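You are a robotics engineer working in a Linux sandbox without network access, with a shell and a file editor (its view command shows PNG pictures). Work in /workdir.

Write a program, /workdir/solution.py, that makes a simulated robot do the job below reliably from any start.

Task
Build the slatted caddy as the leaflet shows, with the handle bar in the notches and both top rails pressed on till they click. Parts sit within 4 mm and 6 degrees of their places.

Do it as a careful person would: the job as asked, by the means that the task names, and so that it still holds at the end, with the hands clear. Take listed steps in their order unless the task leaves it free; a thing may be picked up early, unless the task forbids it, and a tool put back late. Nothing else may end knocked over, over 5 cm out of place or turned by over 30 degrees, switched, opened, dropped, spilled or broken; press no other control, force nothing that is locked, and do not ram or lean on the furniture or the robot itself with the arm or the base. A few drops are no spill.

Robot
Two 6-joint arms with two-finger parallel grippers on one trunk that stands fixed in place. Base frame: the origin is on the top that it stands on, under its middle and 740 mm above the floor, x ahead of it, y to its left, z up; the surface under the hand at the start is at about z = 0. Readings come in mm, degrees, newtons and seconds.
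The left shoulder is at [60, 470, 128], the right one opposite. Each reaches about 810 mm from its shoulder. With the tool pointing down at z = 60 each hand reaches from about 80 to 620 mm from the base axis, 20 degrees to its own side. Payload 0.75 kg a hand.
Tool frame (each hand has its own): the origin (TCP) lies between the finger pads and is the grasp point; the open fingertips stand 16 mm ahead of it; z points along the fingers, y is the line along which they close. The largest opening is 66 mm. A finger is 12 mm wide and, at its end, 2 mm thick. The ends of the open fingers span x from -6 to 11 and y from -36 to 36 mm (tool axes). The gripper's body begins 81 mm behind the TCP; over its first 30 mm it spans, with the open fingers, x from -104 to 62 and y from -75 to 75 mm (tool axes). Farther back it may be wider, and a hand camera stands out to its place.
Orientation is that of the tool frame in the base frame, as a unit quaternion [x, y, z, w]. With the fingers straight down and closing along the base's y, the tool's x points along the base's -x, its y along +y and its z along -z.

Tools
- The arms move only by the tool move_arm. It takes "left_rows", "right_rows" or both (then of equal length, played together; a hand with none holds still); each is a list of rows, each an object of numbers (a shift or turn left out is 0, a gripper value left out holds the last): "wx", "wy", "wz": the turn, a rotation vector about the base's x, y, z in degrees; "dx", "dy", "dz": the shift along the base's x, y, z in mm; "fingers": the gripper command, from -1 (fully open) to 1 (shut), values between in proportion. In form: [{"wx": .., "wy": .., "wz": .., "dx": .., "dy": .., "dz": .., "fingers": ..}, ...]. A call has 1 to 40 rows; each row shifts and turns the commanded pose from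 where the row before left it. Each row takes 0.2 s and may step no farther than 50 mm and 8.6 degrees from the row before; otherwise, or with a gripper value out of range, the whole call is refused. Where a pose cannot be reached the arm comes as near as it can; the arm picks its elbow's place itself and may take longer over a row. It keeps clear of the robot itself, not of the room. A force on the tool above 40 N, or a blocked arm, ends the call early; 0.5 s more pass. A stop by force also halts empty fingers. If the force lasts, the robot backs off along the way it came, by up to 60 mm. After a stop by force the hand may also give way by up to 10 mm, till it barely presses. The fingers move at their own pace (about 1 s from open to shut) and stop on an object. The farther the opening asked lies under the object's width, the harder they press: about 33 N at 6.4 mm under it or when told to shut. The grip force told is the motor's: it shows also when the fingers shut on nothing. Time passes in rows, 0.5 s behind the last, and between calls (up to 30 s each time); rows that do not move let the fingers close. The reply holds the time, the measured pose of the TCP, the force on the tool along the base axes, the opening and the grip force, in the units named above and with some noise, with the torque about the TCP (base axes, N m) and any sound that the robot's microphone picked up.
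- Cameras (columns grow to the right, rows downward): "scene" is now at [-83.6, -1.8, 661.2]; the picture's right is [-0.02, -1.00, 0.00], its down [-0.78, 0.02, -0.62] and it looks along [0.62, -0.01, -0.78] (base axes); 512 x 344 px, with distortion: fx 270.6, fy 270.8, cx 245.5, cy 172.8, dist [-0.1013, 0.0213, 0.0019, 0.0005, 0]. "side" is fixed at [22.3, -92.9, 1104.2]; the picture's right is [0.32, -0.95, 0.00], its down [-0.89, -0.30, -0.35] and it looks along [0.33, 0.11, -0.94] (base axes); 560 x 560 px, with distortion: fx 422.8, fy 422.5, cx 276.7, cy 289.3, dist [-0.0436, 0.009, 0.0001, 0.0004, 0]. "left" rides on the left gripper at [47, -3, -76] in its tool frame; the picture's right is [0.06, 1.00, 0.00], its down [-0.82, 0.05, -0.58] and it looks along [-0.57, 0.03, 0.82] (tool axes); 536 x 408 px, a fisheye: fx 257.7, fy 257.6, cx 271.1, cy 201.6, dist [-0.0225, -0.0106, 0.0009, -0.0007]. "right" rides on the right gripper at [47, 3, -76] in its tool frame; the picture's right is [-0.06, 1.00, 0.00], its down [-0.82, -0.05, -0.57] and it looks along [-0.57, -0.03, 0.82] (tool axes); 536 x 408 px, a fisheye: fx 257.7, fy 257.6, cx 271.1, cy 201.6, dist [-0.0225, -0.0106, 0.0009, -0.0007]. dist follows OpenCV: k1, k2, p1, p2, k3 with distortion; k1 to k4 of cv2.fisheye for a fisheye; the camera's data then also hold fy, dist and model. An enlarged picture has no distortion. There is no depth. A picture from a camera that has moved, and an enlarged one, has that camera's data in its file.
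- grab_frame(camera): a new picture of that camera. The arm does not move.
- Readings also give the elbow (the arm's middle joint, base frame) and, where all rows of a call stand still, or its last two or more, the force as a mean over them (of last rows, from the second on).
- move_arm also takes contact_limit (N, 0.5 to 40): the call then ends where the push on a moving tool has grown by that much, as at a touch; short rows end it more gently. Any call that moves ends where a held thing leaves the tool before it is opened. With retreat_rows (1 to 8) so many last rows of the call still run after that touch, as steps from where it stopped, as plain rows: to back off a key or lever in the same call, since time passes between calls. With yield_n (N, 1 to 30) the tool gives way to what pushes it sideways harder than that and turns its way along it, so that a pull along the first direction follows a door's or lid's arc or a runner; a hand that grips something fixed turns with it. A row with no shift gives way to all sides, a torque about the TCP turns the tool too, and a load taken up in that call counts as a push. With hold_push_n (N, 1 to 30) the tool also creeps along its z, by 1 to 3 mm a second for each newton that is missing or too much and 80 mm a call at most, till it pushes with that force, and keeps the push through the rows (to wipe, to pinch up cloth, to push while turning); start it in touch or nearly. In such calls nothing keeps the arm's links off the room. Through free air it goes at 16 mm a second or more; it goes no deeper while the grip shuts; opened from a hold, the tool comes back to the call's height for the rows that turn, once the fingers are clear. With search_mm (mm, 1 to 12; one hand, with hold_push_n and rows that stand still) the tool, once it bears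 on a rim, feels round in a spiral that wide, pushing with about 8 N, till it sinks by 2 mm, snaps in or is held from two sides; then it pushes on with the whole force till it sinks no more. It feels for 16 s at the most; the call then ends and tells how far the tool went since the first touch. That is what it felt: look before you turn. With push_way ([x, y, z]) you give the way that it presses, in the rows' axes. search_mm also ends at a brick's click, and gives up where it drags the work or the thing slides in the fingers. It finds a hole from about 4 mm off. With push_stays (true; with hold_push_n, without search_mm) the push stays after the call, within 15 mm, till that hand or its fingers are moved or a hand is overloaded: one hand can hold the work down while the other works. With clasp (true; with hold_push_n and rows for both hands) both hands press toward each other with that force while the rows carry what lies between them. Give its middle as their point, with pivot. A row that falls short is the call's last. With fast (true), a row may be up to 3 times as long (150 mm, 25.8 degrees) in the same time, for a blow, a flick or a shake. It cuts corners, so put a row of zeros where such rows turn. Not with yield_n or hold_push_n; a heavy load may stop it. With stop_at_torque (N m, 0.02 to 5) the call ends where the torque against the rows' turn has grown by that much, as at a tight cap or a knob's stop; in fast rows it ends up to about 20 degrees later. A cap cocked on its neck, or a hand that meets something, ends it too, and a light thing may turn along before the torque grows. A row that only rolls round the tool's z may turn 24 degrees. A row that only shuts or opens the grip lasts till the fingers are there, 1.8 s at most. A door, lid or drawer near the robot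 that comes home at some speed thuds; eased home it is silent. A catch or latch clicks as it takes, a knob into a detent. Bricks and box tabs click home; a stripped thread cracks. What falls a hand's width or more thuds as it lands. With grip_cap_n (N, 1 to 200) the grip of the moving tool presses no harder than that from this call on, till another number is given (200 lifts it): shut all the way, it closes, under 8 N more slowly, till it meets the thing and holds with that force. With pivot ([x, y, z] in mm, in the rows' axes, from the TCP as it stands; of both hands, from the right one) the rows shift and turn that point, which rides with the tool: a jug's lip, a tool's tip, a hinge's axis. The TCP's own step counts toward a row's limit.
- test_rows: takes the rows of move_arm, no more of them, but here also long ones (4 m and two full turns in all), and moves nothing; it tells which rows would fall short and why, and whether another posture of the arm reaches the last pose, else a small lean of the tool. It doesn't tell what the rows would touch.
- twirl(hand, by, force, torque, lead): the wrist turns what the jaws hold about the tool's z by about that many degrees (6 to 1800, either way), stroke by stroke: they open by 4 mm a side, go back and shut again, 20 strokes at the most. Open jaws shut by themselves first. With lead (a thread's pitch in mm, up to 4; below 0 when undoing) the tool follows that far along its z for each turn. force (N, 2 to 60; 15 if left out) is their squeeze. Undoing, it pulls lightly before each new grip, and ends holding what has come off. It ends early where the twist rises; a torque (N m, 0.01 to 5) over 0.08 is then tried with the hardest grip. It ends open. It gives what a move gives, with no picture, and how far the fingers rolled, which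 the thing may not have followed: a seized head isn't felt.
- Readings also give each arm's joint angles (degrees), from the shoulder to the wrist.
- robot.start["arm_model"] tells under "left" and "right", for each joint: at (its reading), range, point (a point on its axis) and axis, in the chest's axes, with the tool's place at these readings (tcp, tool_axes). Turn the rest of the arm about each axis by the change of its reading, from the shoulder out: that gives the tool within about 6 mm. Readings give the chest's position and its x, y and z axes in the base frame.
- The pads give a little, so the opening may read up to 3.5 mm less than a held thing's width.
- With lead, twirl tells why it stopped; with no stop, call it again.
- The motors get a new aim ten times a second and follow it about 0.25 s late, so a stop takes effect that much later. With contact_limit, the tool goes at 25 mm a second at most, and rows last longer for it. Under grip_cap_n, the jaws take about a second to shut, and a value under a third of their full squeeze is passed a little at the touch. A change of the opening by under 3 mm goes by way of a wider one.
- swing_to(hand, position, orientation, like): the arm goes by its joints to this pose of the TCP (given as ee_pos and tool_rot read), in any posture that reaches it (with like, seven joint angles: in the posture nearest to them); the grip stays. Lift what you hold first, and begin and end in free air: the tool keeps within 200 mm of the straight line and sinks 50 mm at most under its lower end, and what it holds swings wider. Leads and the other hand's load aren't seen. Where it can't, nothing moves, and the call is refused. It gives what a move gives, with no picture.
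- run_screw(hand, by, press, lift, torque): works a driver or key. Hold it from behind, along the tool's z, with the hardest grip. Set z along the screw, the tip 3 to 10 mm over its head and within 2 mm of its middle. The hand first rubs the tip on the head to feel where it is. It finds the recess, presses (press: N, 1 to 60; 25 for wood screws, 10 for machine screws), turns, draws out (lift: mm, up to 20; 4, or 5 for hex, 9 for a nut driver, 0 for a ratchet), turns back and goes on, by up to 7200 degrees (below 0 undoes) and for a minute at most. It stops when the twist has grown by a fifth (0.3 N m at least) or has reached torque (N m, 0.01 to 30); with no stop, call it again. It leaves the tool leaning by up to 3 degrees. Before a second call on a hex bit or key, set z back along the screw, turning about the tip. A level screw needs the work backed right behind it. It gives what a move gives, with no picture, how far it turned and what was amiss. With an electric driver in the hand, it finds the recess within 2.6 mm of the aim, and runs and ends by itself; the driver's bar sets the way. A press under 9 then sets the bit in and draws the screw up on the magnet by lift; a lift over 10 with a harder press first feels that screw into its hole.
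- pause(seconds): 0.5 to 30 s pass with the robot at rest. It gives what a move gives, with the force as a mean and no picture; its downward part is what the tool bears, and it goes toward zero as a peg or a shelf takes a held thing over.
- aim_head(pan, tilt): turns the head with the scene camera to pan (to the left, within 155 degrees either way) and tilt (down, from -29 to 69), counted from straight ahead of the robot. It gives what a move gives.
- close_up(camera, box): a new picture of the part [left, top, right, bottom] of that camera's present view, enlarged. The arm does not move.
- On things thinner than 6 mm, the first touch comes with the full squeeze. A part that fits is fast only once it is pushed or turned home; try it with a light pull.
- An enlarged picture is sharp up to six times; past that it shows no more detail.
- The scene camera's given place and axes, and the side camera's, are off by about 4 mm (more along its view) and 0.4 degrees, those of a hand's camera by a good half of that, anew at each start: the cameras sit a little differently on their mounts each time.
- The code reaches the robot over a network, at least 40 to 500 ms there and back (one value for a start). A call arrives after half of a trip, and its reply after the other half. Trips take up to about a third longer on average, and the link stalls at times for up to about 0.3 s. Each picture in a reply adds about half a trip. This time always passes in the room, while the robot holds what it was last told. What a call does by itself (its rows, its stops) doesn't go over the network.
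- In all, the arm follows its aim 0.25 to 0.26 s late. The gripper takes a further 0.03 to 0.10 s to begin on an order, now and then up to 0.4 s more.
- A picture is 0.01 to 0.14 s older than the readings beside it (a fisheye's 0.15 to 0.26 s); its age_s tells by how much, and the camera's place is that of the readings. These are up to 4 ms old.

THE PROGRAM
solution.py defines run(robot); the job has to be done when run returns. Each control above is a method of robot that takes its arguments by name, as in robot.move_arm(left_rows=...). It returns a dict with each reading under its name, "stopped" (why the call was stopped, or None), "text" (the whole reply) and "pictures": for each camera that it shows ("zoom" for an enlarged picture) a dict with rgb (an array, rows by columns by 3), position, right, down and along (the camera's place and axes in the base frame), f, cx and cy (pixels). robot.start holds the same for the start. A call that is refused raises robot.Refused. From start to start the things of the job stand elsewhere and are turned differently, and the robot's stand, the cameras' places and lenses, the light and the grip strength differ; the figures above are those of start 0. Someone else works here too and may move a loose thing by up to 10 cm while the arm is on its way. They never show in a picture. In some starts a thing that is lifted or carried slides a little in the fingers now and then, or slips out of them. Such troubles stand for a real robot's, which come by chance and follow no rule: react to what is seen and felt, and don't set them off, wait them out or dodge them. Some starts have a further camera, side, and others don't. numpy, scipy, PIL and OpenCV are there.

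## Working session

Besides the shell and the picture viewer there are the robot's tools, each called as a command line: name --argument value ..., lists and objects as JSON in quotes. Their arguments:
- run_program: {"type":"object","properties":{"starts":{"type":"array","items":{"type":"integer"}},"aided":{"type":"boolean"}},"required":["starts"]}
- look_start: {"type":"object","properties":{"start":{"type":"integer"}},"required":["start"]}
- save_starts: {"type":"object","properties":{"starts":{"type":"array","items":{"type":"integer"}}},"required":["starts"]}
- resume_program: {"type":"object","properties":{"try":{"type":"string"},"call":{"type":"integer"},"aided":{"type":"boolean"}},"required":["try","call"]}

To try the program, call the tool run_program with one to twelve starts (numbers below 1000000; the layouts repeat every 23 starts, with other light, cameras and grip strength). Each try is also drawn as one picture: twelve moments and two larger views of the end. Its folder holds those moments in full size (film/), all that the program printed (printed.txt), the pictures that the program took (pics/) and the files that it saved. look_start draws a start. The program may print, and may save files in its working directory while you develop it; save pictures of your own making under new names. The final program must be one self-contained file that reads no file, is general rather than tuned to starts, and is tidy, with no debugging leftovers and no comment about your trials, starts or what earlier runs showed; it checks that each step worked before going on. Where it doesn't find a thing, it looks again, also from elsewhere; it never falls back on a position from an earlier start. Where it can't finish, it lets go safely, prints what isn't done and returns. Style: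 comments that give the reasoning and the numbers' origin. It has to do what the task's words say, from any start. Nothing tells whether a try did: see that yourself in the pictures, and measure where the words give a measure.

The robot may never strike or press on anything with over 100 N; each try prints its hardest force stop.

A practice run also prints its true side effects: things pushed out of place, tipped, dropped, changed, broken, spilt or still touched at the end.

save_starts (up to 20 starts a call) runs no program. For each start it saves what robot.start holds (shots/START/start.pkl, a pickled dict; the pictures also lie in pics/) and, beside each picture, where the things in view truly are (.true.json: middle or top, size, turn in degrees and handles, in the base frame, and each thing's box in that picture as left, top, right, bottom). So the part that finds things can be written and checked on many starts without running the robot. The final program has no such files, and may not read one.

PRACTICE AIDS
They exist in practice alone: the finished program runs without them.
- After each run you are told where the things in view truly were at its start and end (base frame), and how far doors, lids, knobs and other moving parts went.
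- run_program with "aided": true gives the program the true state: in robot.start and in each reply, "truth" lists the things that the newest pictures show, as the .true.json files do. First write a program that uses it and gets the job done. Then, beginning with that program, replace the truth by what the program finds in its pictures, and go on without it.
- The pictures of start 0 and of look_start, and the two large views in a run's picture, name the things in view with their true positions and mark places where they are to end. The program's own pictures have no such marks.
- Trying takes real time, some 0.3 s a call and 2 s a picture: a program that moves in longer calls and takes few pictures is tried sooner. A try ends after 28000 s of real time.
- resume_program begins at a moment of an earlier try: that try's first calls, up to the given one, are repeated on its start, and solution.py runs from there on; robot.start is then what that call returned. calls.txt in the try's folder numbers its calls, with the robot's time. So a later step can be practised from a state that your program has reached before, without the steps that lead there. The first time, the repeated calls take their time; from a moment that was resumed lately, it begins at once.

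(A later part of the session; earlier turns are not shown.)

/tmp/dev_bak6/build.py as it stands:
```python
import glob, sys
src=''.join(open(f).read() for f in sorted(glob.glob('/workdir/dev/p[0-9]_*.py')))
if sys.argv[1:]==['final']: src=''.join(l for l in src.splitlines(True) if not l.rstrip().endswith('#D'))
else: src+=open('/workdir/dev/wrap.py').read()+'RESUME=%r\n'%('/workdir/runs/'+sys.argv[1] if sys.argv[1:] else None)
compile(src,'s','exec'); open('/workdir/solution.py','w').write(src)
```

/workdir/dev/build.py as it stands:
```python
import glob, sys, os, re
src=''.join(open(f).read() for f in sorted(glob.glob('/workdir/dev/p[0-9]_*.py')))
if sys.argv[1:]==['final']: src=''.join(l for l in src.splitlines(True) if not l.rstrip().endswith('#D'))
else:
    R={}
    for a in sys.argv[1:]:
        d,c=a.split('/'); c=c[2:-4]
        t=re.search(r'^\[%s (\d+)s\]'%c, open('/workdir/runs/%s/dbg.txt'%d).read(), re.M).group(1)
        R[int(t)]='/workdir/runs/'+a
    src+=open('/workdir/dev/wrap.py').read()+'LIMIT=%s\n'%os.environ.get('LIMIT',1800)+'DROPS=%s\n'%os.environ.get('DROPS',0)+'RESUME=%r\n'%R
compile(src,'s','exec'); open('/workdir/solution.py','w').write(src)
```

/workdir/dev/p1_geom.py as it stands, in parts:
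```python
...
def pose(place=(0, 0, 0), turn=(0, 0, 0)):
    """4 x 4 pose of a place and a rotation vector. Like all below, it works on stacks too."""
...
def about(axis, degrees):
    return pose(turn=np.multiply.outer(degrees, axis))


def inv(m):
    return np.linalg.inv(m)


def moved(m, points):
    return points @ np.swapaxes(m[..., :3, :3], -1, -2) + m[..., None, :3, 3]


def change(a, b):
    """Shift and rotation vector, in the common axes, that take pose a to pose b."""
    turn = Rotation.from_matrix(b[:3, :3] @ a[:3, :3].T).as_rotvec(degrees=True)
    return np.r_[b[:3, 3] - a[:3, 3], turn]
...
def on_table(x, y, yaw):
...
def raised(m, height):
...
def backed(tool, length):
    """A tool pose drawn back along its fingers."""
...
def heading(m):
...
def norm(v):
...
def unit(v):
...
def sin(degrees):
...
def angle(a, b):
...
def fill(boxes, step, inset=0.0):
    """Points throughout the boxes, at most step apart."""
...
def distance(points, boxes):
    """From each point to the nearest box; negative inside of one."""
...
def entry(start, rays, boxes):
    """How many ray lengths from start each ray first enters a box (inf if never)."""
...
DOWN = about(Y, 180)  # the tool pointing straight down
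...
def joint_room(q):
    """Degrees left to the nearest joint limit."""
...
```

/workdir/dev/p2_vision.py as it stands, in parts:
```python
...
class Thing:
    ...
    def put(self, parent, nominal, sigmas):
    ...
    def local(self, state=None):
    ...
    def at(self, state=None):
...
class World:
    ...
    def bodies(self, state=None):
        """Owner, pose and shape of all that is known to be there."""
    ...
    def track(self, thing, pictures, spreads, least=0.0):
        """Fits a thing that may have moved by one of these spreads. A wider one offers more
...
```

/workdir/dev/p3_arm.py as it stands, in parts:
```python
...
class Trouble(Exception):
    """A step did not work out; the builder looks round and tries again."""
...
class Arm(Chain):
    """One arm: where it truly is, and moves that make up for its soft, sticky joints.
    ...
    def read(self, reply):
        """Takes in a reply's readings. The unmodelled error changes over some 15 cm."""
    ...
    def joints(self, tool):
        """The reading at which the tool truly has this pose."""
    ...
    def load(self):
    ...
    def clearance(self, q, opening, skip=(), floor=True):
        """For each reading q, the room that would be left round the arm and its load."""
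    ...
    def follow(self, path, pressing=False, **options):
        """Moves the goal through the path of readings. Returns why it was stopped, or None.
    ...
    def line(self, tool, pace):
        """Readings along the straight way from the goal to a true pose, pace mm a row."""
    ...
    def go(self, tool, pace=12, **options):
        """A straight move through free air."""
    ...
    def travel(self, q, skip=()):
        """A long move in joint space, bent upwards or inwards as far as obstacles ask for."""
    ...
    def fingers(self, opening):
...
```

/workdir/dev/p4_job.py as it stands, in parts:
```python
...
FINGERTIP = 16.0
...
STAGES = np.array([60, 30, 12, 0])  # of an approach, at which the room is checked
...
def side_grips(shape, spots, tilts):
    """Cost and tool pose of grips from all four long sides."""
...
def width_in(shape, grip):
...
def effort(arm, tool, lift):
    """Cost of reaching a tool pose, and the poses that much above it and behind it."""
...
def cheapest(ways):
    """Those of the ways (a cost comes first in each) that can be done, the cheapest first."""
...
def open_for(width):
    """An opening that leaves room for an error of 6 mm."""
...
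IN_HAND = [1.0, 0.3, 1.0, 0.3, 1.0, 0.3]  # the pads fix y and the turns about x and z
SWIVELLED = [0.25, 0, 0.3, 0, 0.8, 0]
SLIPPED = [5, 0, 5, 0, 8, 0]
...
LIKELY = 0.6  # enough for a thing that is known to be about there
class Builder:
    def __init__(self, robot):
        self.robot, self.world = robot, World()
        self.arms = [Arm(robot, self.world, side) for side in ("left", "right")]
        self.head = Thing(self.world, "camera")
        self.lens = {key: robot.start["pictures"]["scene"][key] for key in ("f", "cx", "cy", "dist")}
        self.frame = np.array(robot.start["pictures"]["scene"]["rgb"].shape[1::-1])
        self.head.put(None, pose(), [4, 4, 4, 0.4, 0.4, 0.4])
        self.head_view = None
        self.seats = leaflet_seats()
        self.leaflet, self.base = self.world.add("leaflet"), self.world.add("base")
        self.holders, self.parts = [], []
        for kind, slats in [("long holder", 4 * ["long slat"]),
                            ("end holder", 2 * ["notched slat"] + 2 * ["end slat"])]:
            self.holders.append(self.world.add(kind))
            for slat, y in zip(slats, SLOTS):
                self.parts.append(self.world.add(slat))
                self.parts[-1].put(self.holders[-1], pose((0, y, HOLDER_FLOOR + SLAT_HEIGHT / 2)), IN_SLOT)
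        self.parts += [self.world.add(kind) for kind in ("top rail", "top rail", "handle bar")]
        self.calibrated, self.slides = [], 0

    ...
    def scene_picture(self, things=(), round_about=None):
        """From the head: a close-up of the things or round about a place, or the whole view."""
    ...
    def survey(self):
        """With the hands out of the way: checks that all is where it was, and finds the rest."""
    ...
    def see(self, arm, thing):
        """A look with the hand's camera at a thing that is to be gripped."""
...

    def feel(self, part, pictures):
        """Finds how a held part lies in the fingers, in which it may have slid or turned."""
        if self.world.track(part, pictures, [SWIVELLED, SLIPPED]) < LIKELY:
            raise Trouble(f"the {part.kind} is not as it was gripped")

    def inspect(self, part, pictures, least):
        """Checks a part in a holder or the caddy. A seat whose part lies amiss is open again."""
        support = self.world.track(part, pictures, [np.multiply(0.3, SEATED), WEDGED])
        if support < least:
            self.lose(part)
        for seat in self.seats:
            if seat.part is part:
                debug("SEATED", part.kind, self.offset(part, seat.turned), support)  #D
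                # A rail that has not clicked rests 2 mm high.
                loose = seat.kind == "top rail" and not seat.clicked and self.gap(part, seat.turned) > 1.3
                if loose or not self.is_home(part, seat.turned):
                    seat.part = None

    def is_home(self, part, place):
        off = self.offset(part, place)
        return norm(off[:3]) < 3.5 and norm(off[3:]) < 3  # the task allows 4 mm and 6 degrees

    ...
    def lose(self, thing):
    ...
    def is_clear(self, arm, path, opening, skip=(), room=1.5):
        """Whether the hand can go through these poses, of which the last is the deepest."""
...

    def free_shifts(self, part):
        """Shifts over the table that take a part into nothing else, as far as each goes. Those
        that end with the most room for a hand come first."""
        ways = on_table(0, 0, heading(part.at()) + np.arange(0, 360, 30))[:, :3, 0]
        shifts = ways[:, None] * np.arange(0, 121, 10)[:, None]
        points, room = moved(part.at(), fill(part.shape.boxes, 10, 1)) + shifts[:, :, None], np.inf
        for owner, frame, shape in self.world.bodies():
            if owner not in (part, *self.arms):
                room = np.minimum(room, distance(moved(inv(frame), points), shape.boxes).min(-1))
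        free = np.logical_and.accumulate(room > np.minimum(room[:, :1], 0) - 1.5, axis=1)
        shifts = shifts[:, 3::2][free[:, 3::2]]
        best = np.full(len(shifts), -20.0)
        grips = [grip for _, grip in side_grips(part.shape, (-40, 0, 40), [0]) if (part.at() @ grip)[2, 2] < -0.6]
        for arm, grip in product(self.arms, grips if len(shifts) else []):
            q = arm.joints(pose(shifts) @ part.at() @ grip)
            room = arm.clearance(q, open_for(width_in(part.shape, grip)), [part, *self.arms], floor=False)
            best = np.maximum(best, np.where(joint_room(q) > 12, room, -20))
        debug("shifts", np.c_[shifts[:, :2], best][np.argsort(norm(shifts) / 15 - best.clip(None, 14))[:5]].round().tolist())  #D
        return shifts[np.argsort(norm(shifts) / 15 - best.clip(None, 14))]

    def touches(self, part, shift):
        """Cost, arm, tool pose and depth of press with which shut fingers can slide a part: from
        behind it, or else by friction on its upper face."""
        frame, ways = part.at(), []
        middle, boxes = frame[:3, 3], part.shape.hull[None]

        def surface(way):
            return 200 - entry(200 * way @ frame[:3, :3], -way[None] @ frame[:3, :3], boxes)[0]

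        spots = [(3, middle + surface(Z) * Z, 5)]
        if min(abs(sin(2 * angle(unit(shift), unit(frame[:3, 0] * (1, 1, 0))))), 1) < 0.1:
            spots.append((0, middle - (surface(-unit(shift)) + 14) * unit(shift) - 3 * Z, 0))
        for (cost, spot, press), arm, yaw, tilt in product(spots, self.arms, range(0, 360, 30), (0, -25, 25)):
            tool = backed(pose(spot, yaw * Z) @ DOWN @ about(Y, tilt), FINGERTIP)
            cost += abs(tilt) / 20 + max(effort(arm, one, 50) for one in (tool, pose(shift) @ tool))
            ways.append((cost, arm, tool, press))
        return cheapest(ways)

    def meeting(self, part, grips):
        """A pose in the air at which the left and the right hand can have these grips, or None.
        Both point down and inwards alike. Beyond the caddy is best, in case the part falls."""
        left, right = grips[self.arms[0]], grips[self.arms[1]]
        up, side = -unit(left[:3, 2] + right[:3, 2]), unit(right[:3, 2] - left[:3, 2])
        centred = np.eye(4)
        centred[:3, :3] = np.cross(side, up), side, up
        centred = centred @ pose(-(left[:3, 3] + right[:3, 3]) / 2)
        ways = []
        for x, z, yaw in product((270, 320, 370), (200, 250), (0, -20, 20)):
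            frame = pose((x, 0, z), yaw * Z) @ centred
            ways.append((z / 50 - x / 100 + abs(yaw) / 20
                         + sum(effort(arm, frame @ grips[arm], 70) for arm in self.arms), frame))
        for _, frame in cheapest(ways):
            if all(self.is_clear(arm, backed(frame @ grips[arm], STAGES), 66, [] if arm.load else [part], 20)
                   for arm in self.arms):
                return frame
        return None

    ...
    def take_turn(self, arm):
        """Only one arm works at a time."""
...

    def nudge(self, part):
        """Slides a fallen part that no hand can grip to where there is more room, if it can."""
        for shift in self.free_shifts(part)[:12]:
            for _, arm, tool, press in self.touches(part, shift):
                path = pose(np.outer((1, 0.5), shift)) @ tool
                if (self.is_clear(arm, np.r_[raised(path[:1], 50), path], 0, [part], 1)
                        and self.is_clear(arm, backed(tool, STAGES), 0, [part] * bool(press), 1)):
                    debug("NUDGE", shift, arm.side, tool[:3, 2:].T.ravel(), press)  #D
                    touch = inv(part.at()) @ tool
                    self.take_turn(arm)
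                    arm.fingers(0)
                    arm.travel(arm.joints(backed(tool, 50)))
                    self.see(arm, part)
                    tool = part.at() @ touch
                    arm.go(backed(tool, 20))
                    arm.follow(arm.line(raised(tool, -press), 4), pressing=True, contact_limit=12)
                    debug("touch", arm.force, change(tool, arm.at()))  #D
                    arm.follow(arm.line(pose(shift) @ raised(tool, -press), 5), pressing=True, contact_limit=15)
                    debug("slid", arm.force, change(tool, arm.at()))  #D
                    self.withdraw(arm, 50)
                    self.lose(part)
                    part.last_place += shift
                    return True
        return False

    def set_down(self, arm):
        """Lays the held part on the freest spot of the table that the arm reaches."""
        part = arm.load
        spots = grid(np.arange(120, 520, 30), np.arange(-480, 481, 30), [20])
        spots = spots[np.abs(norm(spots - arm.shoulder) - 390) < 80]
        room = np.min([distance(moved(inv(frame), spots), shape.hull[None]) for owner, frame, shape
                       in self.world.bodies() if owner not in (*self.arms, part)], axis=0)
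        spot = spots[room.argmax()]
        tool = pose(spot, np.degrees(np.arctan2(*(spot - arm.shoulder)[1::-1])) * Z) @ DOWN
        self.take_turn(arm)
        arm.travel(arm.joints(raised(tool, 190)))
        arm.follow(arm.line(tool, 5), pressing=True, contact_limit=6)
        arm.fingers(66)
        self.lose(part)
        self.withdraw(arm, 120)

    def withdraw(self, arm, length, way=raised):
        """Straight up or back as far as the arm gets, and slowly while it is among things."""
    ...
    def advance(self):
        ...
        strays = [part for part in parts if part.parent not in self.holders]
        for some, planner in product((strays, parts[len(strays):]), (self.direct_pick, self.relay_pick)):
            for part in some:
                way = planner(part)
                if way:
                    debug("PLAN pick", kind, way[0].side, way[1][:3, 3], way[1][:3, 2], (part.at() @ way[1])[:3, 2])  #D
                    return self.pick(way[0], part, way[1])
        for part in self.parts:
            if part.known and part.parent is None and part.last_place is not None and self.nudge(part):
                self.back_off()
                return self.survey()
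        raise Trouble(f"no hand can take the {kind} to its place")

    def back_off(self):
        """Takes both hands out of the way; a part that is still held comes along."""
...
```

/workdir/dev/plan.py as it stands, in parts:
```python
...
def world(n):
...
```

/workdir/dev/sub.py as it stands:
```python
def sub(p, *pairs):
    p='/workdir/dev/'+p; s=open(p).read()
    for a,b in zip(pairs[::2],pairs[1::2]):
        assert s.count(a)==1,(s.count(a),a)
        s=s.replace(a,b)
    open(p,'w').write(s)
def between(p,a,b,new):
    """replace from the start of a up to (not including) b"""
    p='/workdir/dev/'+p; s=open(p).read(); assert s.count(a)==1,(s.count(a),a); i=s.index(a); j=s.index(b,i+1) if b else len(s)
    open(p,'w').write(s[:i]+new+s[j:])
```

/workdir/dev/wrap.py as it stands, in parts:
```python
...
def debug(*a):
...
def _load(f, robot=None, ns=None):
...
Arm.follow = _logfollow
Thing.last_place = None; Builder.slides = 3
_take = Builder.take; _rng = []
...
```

View /tmp/o.png

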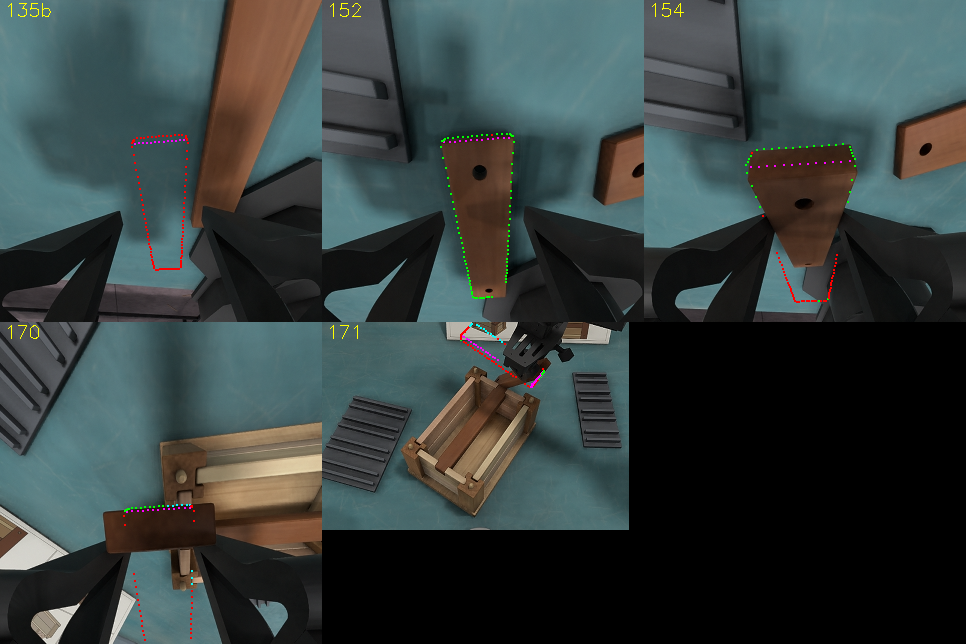

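```bash
cd /workdir && cp -r dev /tmp/dev_bak7 && python - <<'EOF'
exec(open('/workdir/dev/sub.py').read())
between('p4_job.py', '    def feel(self, part, pictures):', '    def inspect(', '''    def feel(self, part, pictures):
        """Finds how a held part lies in the fingers, in which it may have slid or turned."""
        if not self.world.track(part, pictures, [SWIVELLED, SLIPPED], 0.7) < 0.7:
            return
        # Its heavier end may have swung right down about the pads.
        arm, was = part.parent, part.local()
        pictures = [pictures[0], self.scene_picture([part, self.base])]
        pads = pose(FINGERTIP / 2 * Z)
        guesses = pads @ about(Y, np.arange(-105, 106, 15)) @ inv(pads) @ was
        guesses = guesses[(arm.at() @ guesses)[:, 2, 3] < part.at()[2, 3] + 1]
        supports = []
        for guess in guesses:
            part.put(arm, guess, IN_HAND)
            supports.append(np.nan_to_num(self.world.track(part, pictures, [SLIPPED], 2)))
        debug("SWUNG", np.array(supports) * 10)  #D
        part.put(arm, guesses[np.argmax(supports)], IN_HAND)
        if not self.world.track(part, pictures, [SLIPPED], LIKELY) >= LIKELY:
            part.put(arm, was, IN_HAND)
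            raise Trouble(f"the {part.kind} is not as it was gripped")

''')
between('p4_job.py', '    def free_shifts(self, part):', '    def meeting(', '''    def free_shifts(self, part):
        """Cost and shift over the table, for those that take a part into nothing else. The more
        room a hand finds at the end, the cheaper."""
        ways = on_table(0, 0, heading(part.at()) + np.arange(0, 360, 30))[:, :3, 0]
        shifts = ways[:, None] * np.arange(0, 121, 10)[:, None]
        points, room = moved(part.at(), fill(part.shape.boxes, 10, 1)) + shifts[:, :, None], np.inf
        for owner, frame, shape in self.world.bodies():
            if owner not in (part, *self.arms):
                room = np.minimum(room, distance(moved(inv(frame), points), shape.boxes).min(-1))
        free = np.logical_and.accumulate(room > np.minimum(room[:, :1], 0) - 1.5, axis=1)
        shifts = shifts[:, 3::2][free[:, 3::2]]
        best = np.full(len(shifts), -20.0)
        grips = [grip for _, grip in side_grips(part.shape, (-40, 0, 40), [0])
                 if len(shifts) and (part.at() @ grip)[2, 2] < -0.6]
        for arm, grip in product(self.arms, grips):
            q = arm.joints(pose(shifts) @ part.at() @ grip)
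            opening = open_for(width_in(part.shape, grip))
            room = arm.clearance(q, opening, [part, *self.arms], floor=False)
            best = np.maximum(best, np.where(joint_room(q) > 12, room, -20))
        return cheapest(zip(norm(shifts) / 15 + 14 - best.clip(None, 14), shifts))

    def touches(self, part, shift):
        """Cost, arm, tool pose and depth of press with which shut fingers can slide a part: from
        behind it, or else by friction on its upper face, which works badly on a slope."""
        frame, ways = part.at(), []

        def surface(way):
            own = way @ frame[:3, :3]
            return frame[:3, 3] + way * (200 - entry(200 * own, -own[None], part.shape.hull[None])[0])

        spots = [(3 + 40 * (1 - np.abs(frame[2, 1:3]).max()), surface(Z), 5)]
        if abs(sin(2 * (heading(frame) - np.degrees(np.arctan2(shift[1], shift[0]))))) < 0.1:
            spots.append((0, surface(-unit(shift)) - 14 * unit(shift) - 3 * Z, 0))
        for (cost, spot, press), arm, yaw, tilt in product(spots, self.arms, range(0, 360, 30), (0, -25, 25)):
            tool = backed(pose(spot, yaw * Z) @ DOWN @ about(Y, tilt), FINGERTIP)
            cost += abs(tilt) / 20 + max(effort(arm, one, 50) for one in (tool, pose(shift) @ tool))
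            ways.append((cost, arm, tool, press))
        return cheapest(ways)

    def nudging(self, part):
        """The best arm, tool pose, depth of press and shift that slide a part, or None. A way
        that has been tried from this very place did not work."""
        tried = [shift for place, shift in self.nudges if norm(place - part.at()[:3, 3]) < 12]
        shifts = [way for way in self.free_shifts(part)
                  if all(angle(unit(way[1]), unit(old)) > 40 for old in tried)]
        ways = cheapest((cost + more, *touch, shift) for cost, shift in shifts[:25]
                        for more, *touch in self.touches(part, shift))
        for _, arm, tool, press, shift in ways[:400]:
            path = pose(np.outer((1, 0.5), shift)) @ tool
            if (self.is_clear(arm, np.r_[raised(path[:1], 50), path], 0, [part], 1)
                    and self.is_clear(arm, backed(tool, STAGES), 0, [part] * bool(press), 1)):
                return arm, tool, press, shift
        return None

''')
between('p4_job.py', '    def nudge(self, part):', '    def set_down(', '''    def nudge(self, part, arm, tool, press, shift):
        """Slides a fallen part that no hand can grip to where there is more room."""
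        debug("NUDGE", shift, arm.side, tool[:3, 2:].T.ravel(), press)  #D
        touch = inv(part.at()) @ tool
        self.nudges.append((part.at()[:3, 3], shift))
        self.take_turn(arm)
        arm.fingers(0)
        arm.travel(arm.joints(backed(tool, 50)))
        self.see(arm, part)
        tool = part.at() @ touch
        arm.go(backed(tool, 20))
        arm.follow(arm.line(raised(tool, -press), 4), pressing=True, contact_limit=12)
        debug("touch", arm.force, change(tool, arm.at()))  #D
        arm.follow(arm.line(pose(shift) @ raised(tool, -press), 5), pressing=True, contact_limit=15)
        debug("slid", arm.force, change(tool, arm.at()))  #D
        self.withdraw(arm, 50)
        self.lose(part)
        part.last_place += shift
        self.back_off()
        self.survey()

''')
sub('p4_job.py', '''            if part.known and part.parent is None and part.last_place is not None and self.nudge(part):
                self.back_off()
                return self.survey()
''', '''            fallen = part.known and part.parent is None and part.last_place is not None
            way = fallen and self.nudging(part)
            if way:
                return self.nudge(part, *way)
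''', "self.calibrated, self.slides = [], 0", "self.calibrated, self.nudges, self.slides = [], [], 0")
sub('wrap.py', "Builder.slides = 3", "Builder.slides = 3; Builder.nudges = []")
EOF
cat /tmp/g3.py; ls runs/025_start6/ck4*.pkl | head -3
cat > /tmp/g4.py <<'EOF'
exec(open('/workdir/dev/load.py').read())
Builder.nudges=[]; Arm.refuses=lambda *a: False
for f in sys.argv[1:]:
    b=_load('/workdir/runs/'+f); b.nudges=[]
    for p in b.parts:
        if p.known and p.parent is None and p.last_place is not None:
            for k in range(3):
                t=time.time(); w=b.nudging(p)
                if not w: print('none'); break
                print(p.kind,p.at()[:3,3],p.at()[:3,0],w[0].side,w[1][:3,2:].T.ravel(),w[2],w[3],'%.1fs'%(time.time()-t)); b.nudges.append((p.at()[:3,3],w[3]))
EOF
python /tmp/g4.py 025_start6/ck401.pkl 024_start4/ck280.pkl
```

```text
exec(open('/workdir/dev/load.py').read())
class R:
    def test_rows(s,**k): return {'text':'ok'}
Thing.last_place=None
for f in sys.argv[1:]:
    b=_load(f,R()); p=[p for p in b.parts if p.known and p.parent is None and p.last_place is not None][0]
    for a in b.arms: a.q=PARK.copy()
    b.take_turn=lambda a:1/0
    t0=time.time()
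    try: print(b.nudge(p))
    except ZeroDivisionError: pass
    print(time.time()-t0)
runs/025_start6/ck401.pkl
runs/025_start6/ck434.pkl
runs/025_start6/ck466.pkl
notched slat [ 200.61 -294.7    26.38] [-0.26 -0.97  0.  ] right [  -0.37   -0.21   -0.91  206.47 -291.32   50.1 ] 5 [-28.99  -7.73   0.  ] 7.6s
notched slat [ 200.61 -294.7    26.38] [-0.26 -0.97  0.  ] right [  -0.      0.     -1.    200.61 -294.7    51.6 ] 5 [-49.43  49.56   0.  ] 4.3s
notched slat [ 200.61 -294.7    26.38] [-0.26 -0.97  0.  ] right [   0.21   -0.37   -0.91  197.23 -288.84   50.1 ] 5 [-13.01 -48.28   0.  ] 4.3s
long slat [294.14 119.9   16.61] [-0.98  0.18  0.08] left [  0.     0.    -1.   294.14 119.9   38.67] 5 [19.42 22.87  0.  ] 2.9s
long slat [294.14 119.9   16.61] [-0.98  0.18  0.08] left [  0.     0.    -1.   294.14 119.9   38.67] 5 [ 88.54 -16.14   0.  ] 3.2s
long slat [294.14 119.9   16.61] [-0.98  0.18  0.08] left [  0.     0.    -1.   294.14 119.9   38.67] 5 [-10.1   28.25   0.  ] 1.4s
```

```bash
cd /workdir && cat > /tmp/g5.py <<'EOF'
exec(open('/workdir/dev/load.py').read())
Arm.refuses=lambda *a: False
b=_load('/workdir/runs/025_start6/ck401.pkl'); b.nudges=[]
p=[p for p in b.parts if p.known and p.parent is None and p.last_place is not None][0]
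for c,s in b.free_shifts(p)[:25]:
    T=[t for t in b.touches(p,s) if t[3]==0]
    r=[(arm.clearance(arm.joints(pose(np.outer((1,.5),s))@tool),0,[p,*b.arms]).min(), arm.clearance(arm.joints(backed(tool,STAGES)),0,b.arms).min()) for _,arm,tool,_ in T]
    print(round(c,1),s,len(T), np.array(max(r,key=min)) if r else '')
EOF
python /tmp/g5.py
```

```text
2.0 [-28.99  -7.73   0.  ] 0 
3.3 [-13.01 -48.28   0.  ] 33 [0.9  0.83]
3.3 [-48.28  13.01   0.  ] 32 [ 0.95 -3.43]
3.3 [-48.31 -12.88   0.  ] 0 
4.7 [-49.43  49.56   0.  ] 0 
4.7 [-18.21 -67.59   0.  ] 33 [1.02 0.83]
4.7 [-67.59  18.21   0.  ] 32 [-2.7 -3.1]
4.7 [-67.64 -18.03   0.  ] 0 
4.7 [-49.56 -49.43   0.  ] 0 
6.0 [-63.55  63.73   0.  ] 0 
6.0 [-86.9   23.41   0.  ] 32 [-1.42 -3.1 ]
6.0 [-86.96 -23.18   0.  ] 0 
6.2 [-35.31  35.4    0.  ] 0 
6.7 [-21.24 -21.18   0.  ] 0 
7.3 [-77.68  77.89   0.  ] 0 
7.3 [-106.21   28.61    0.  ] 32 [-1.78 -3.1 ]
7.3 [-106.29  -28.33    0.  ] 0 
8.3 [-35.4  -35.31   0.  ] 0 
12.3 [ -7.8  -28.97   0.  ] 33 [0.87 0.83]
12.4 [-28.97   7.8    0.  ] 33 [-3.02 -3.43]
14.6 [-21.18  21.24   0.  ] 0 
17.2 [13.01 48.28  0.  ] 33 [7.1  3.41]
18.1 [-7.73 28.99  0.  ] 0 
19.0 [ 7.8  28.97  0.  ] 33 [4.35 5.5 ]
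```

```bash
cd /workdir && python - <<'EOF'
exec(open('/workdir/dev/sub.py').read())
sub('p4_job.py', "0, [part], 1)\n", "0, [part], 0)\n", "[part] * bool(press), 1)):", "[part] * bool(press), 0)):")
EOF
python /tmp/g4.py 025_start6/ck401.pkl; LIMIT=3000 python dev/build.py && tail -3 solution.py
```

```text
notched slat [ 200.61 -294.7    26.38] [-0.26 -0.97  0.  ] right [   0.      0.     -1.    217.78 -230.97   39.38] 0 [-13.01 -48.28   0.  ] 2.8s
notched slat [ 200.61 -294.7    26.38] [-0.26 -0.97  0.  ] right [  -0.37   -0.21   -0.91  206.47 -291.32   50.1 ] 5 [-28.99  -7.73   0.  ] 4.4s
notched slat [ 200.61 -294.7    26.38] [-0.26 -0.97  0.  ] right [  -0.      0.     -1.    200.61 -294.7    51.6 ] 5 [-49.43  49.56   0.  ] 2.3s
LIMIT=3000
DROPS=0
RESUME={}
```

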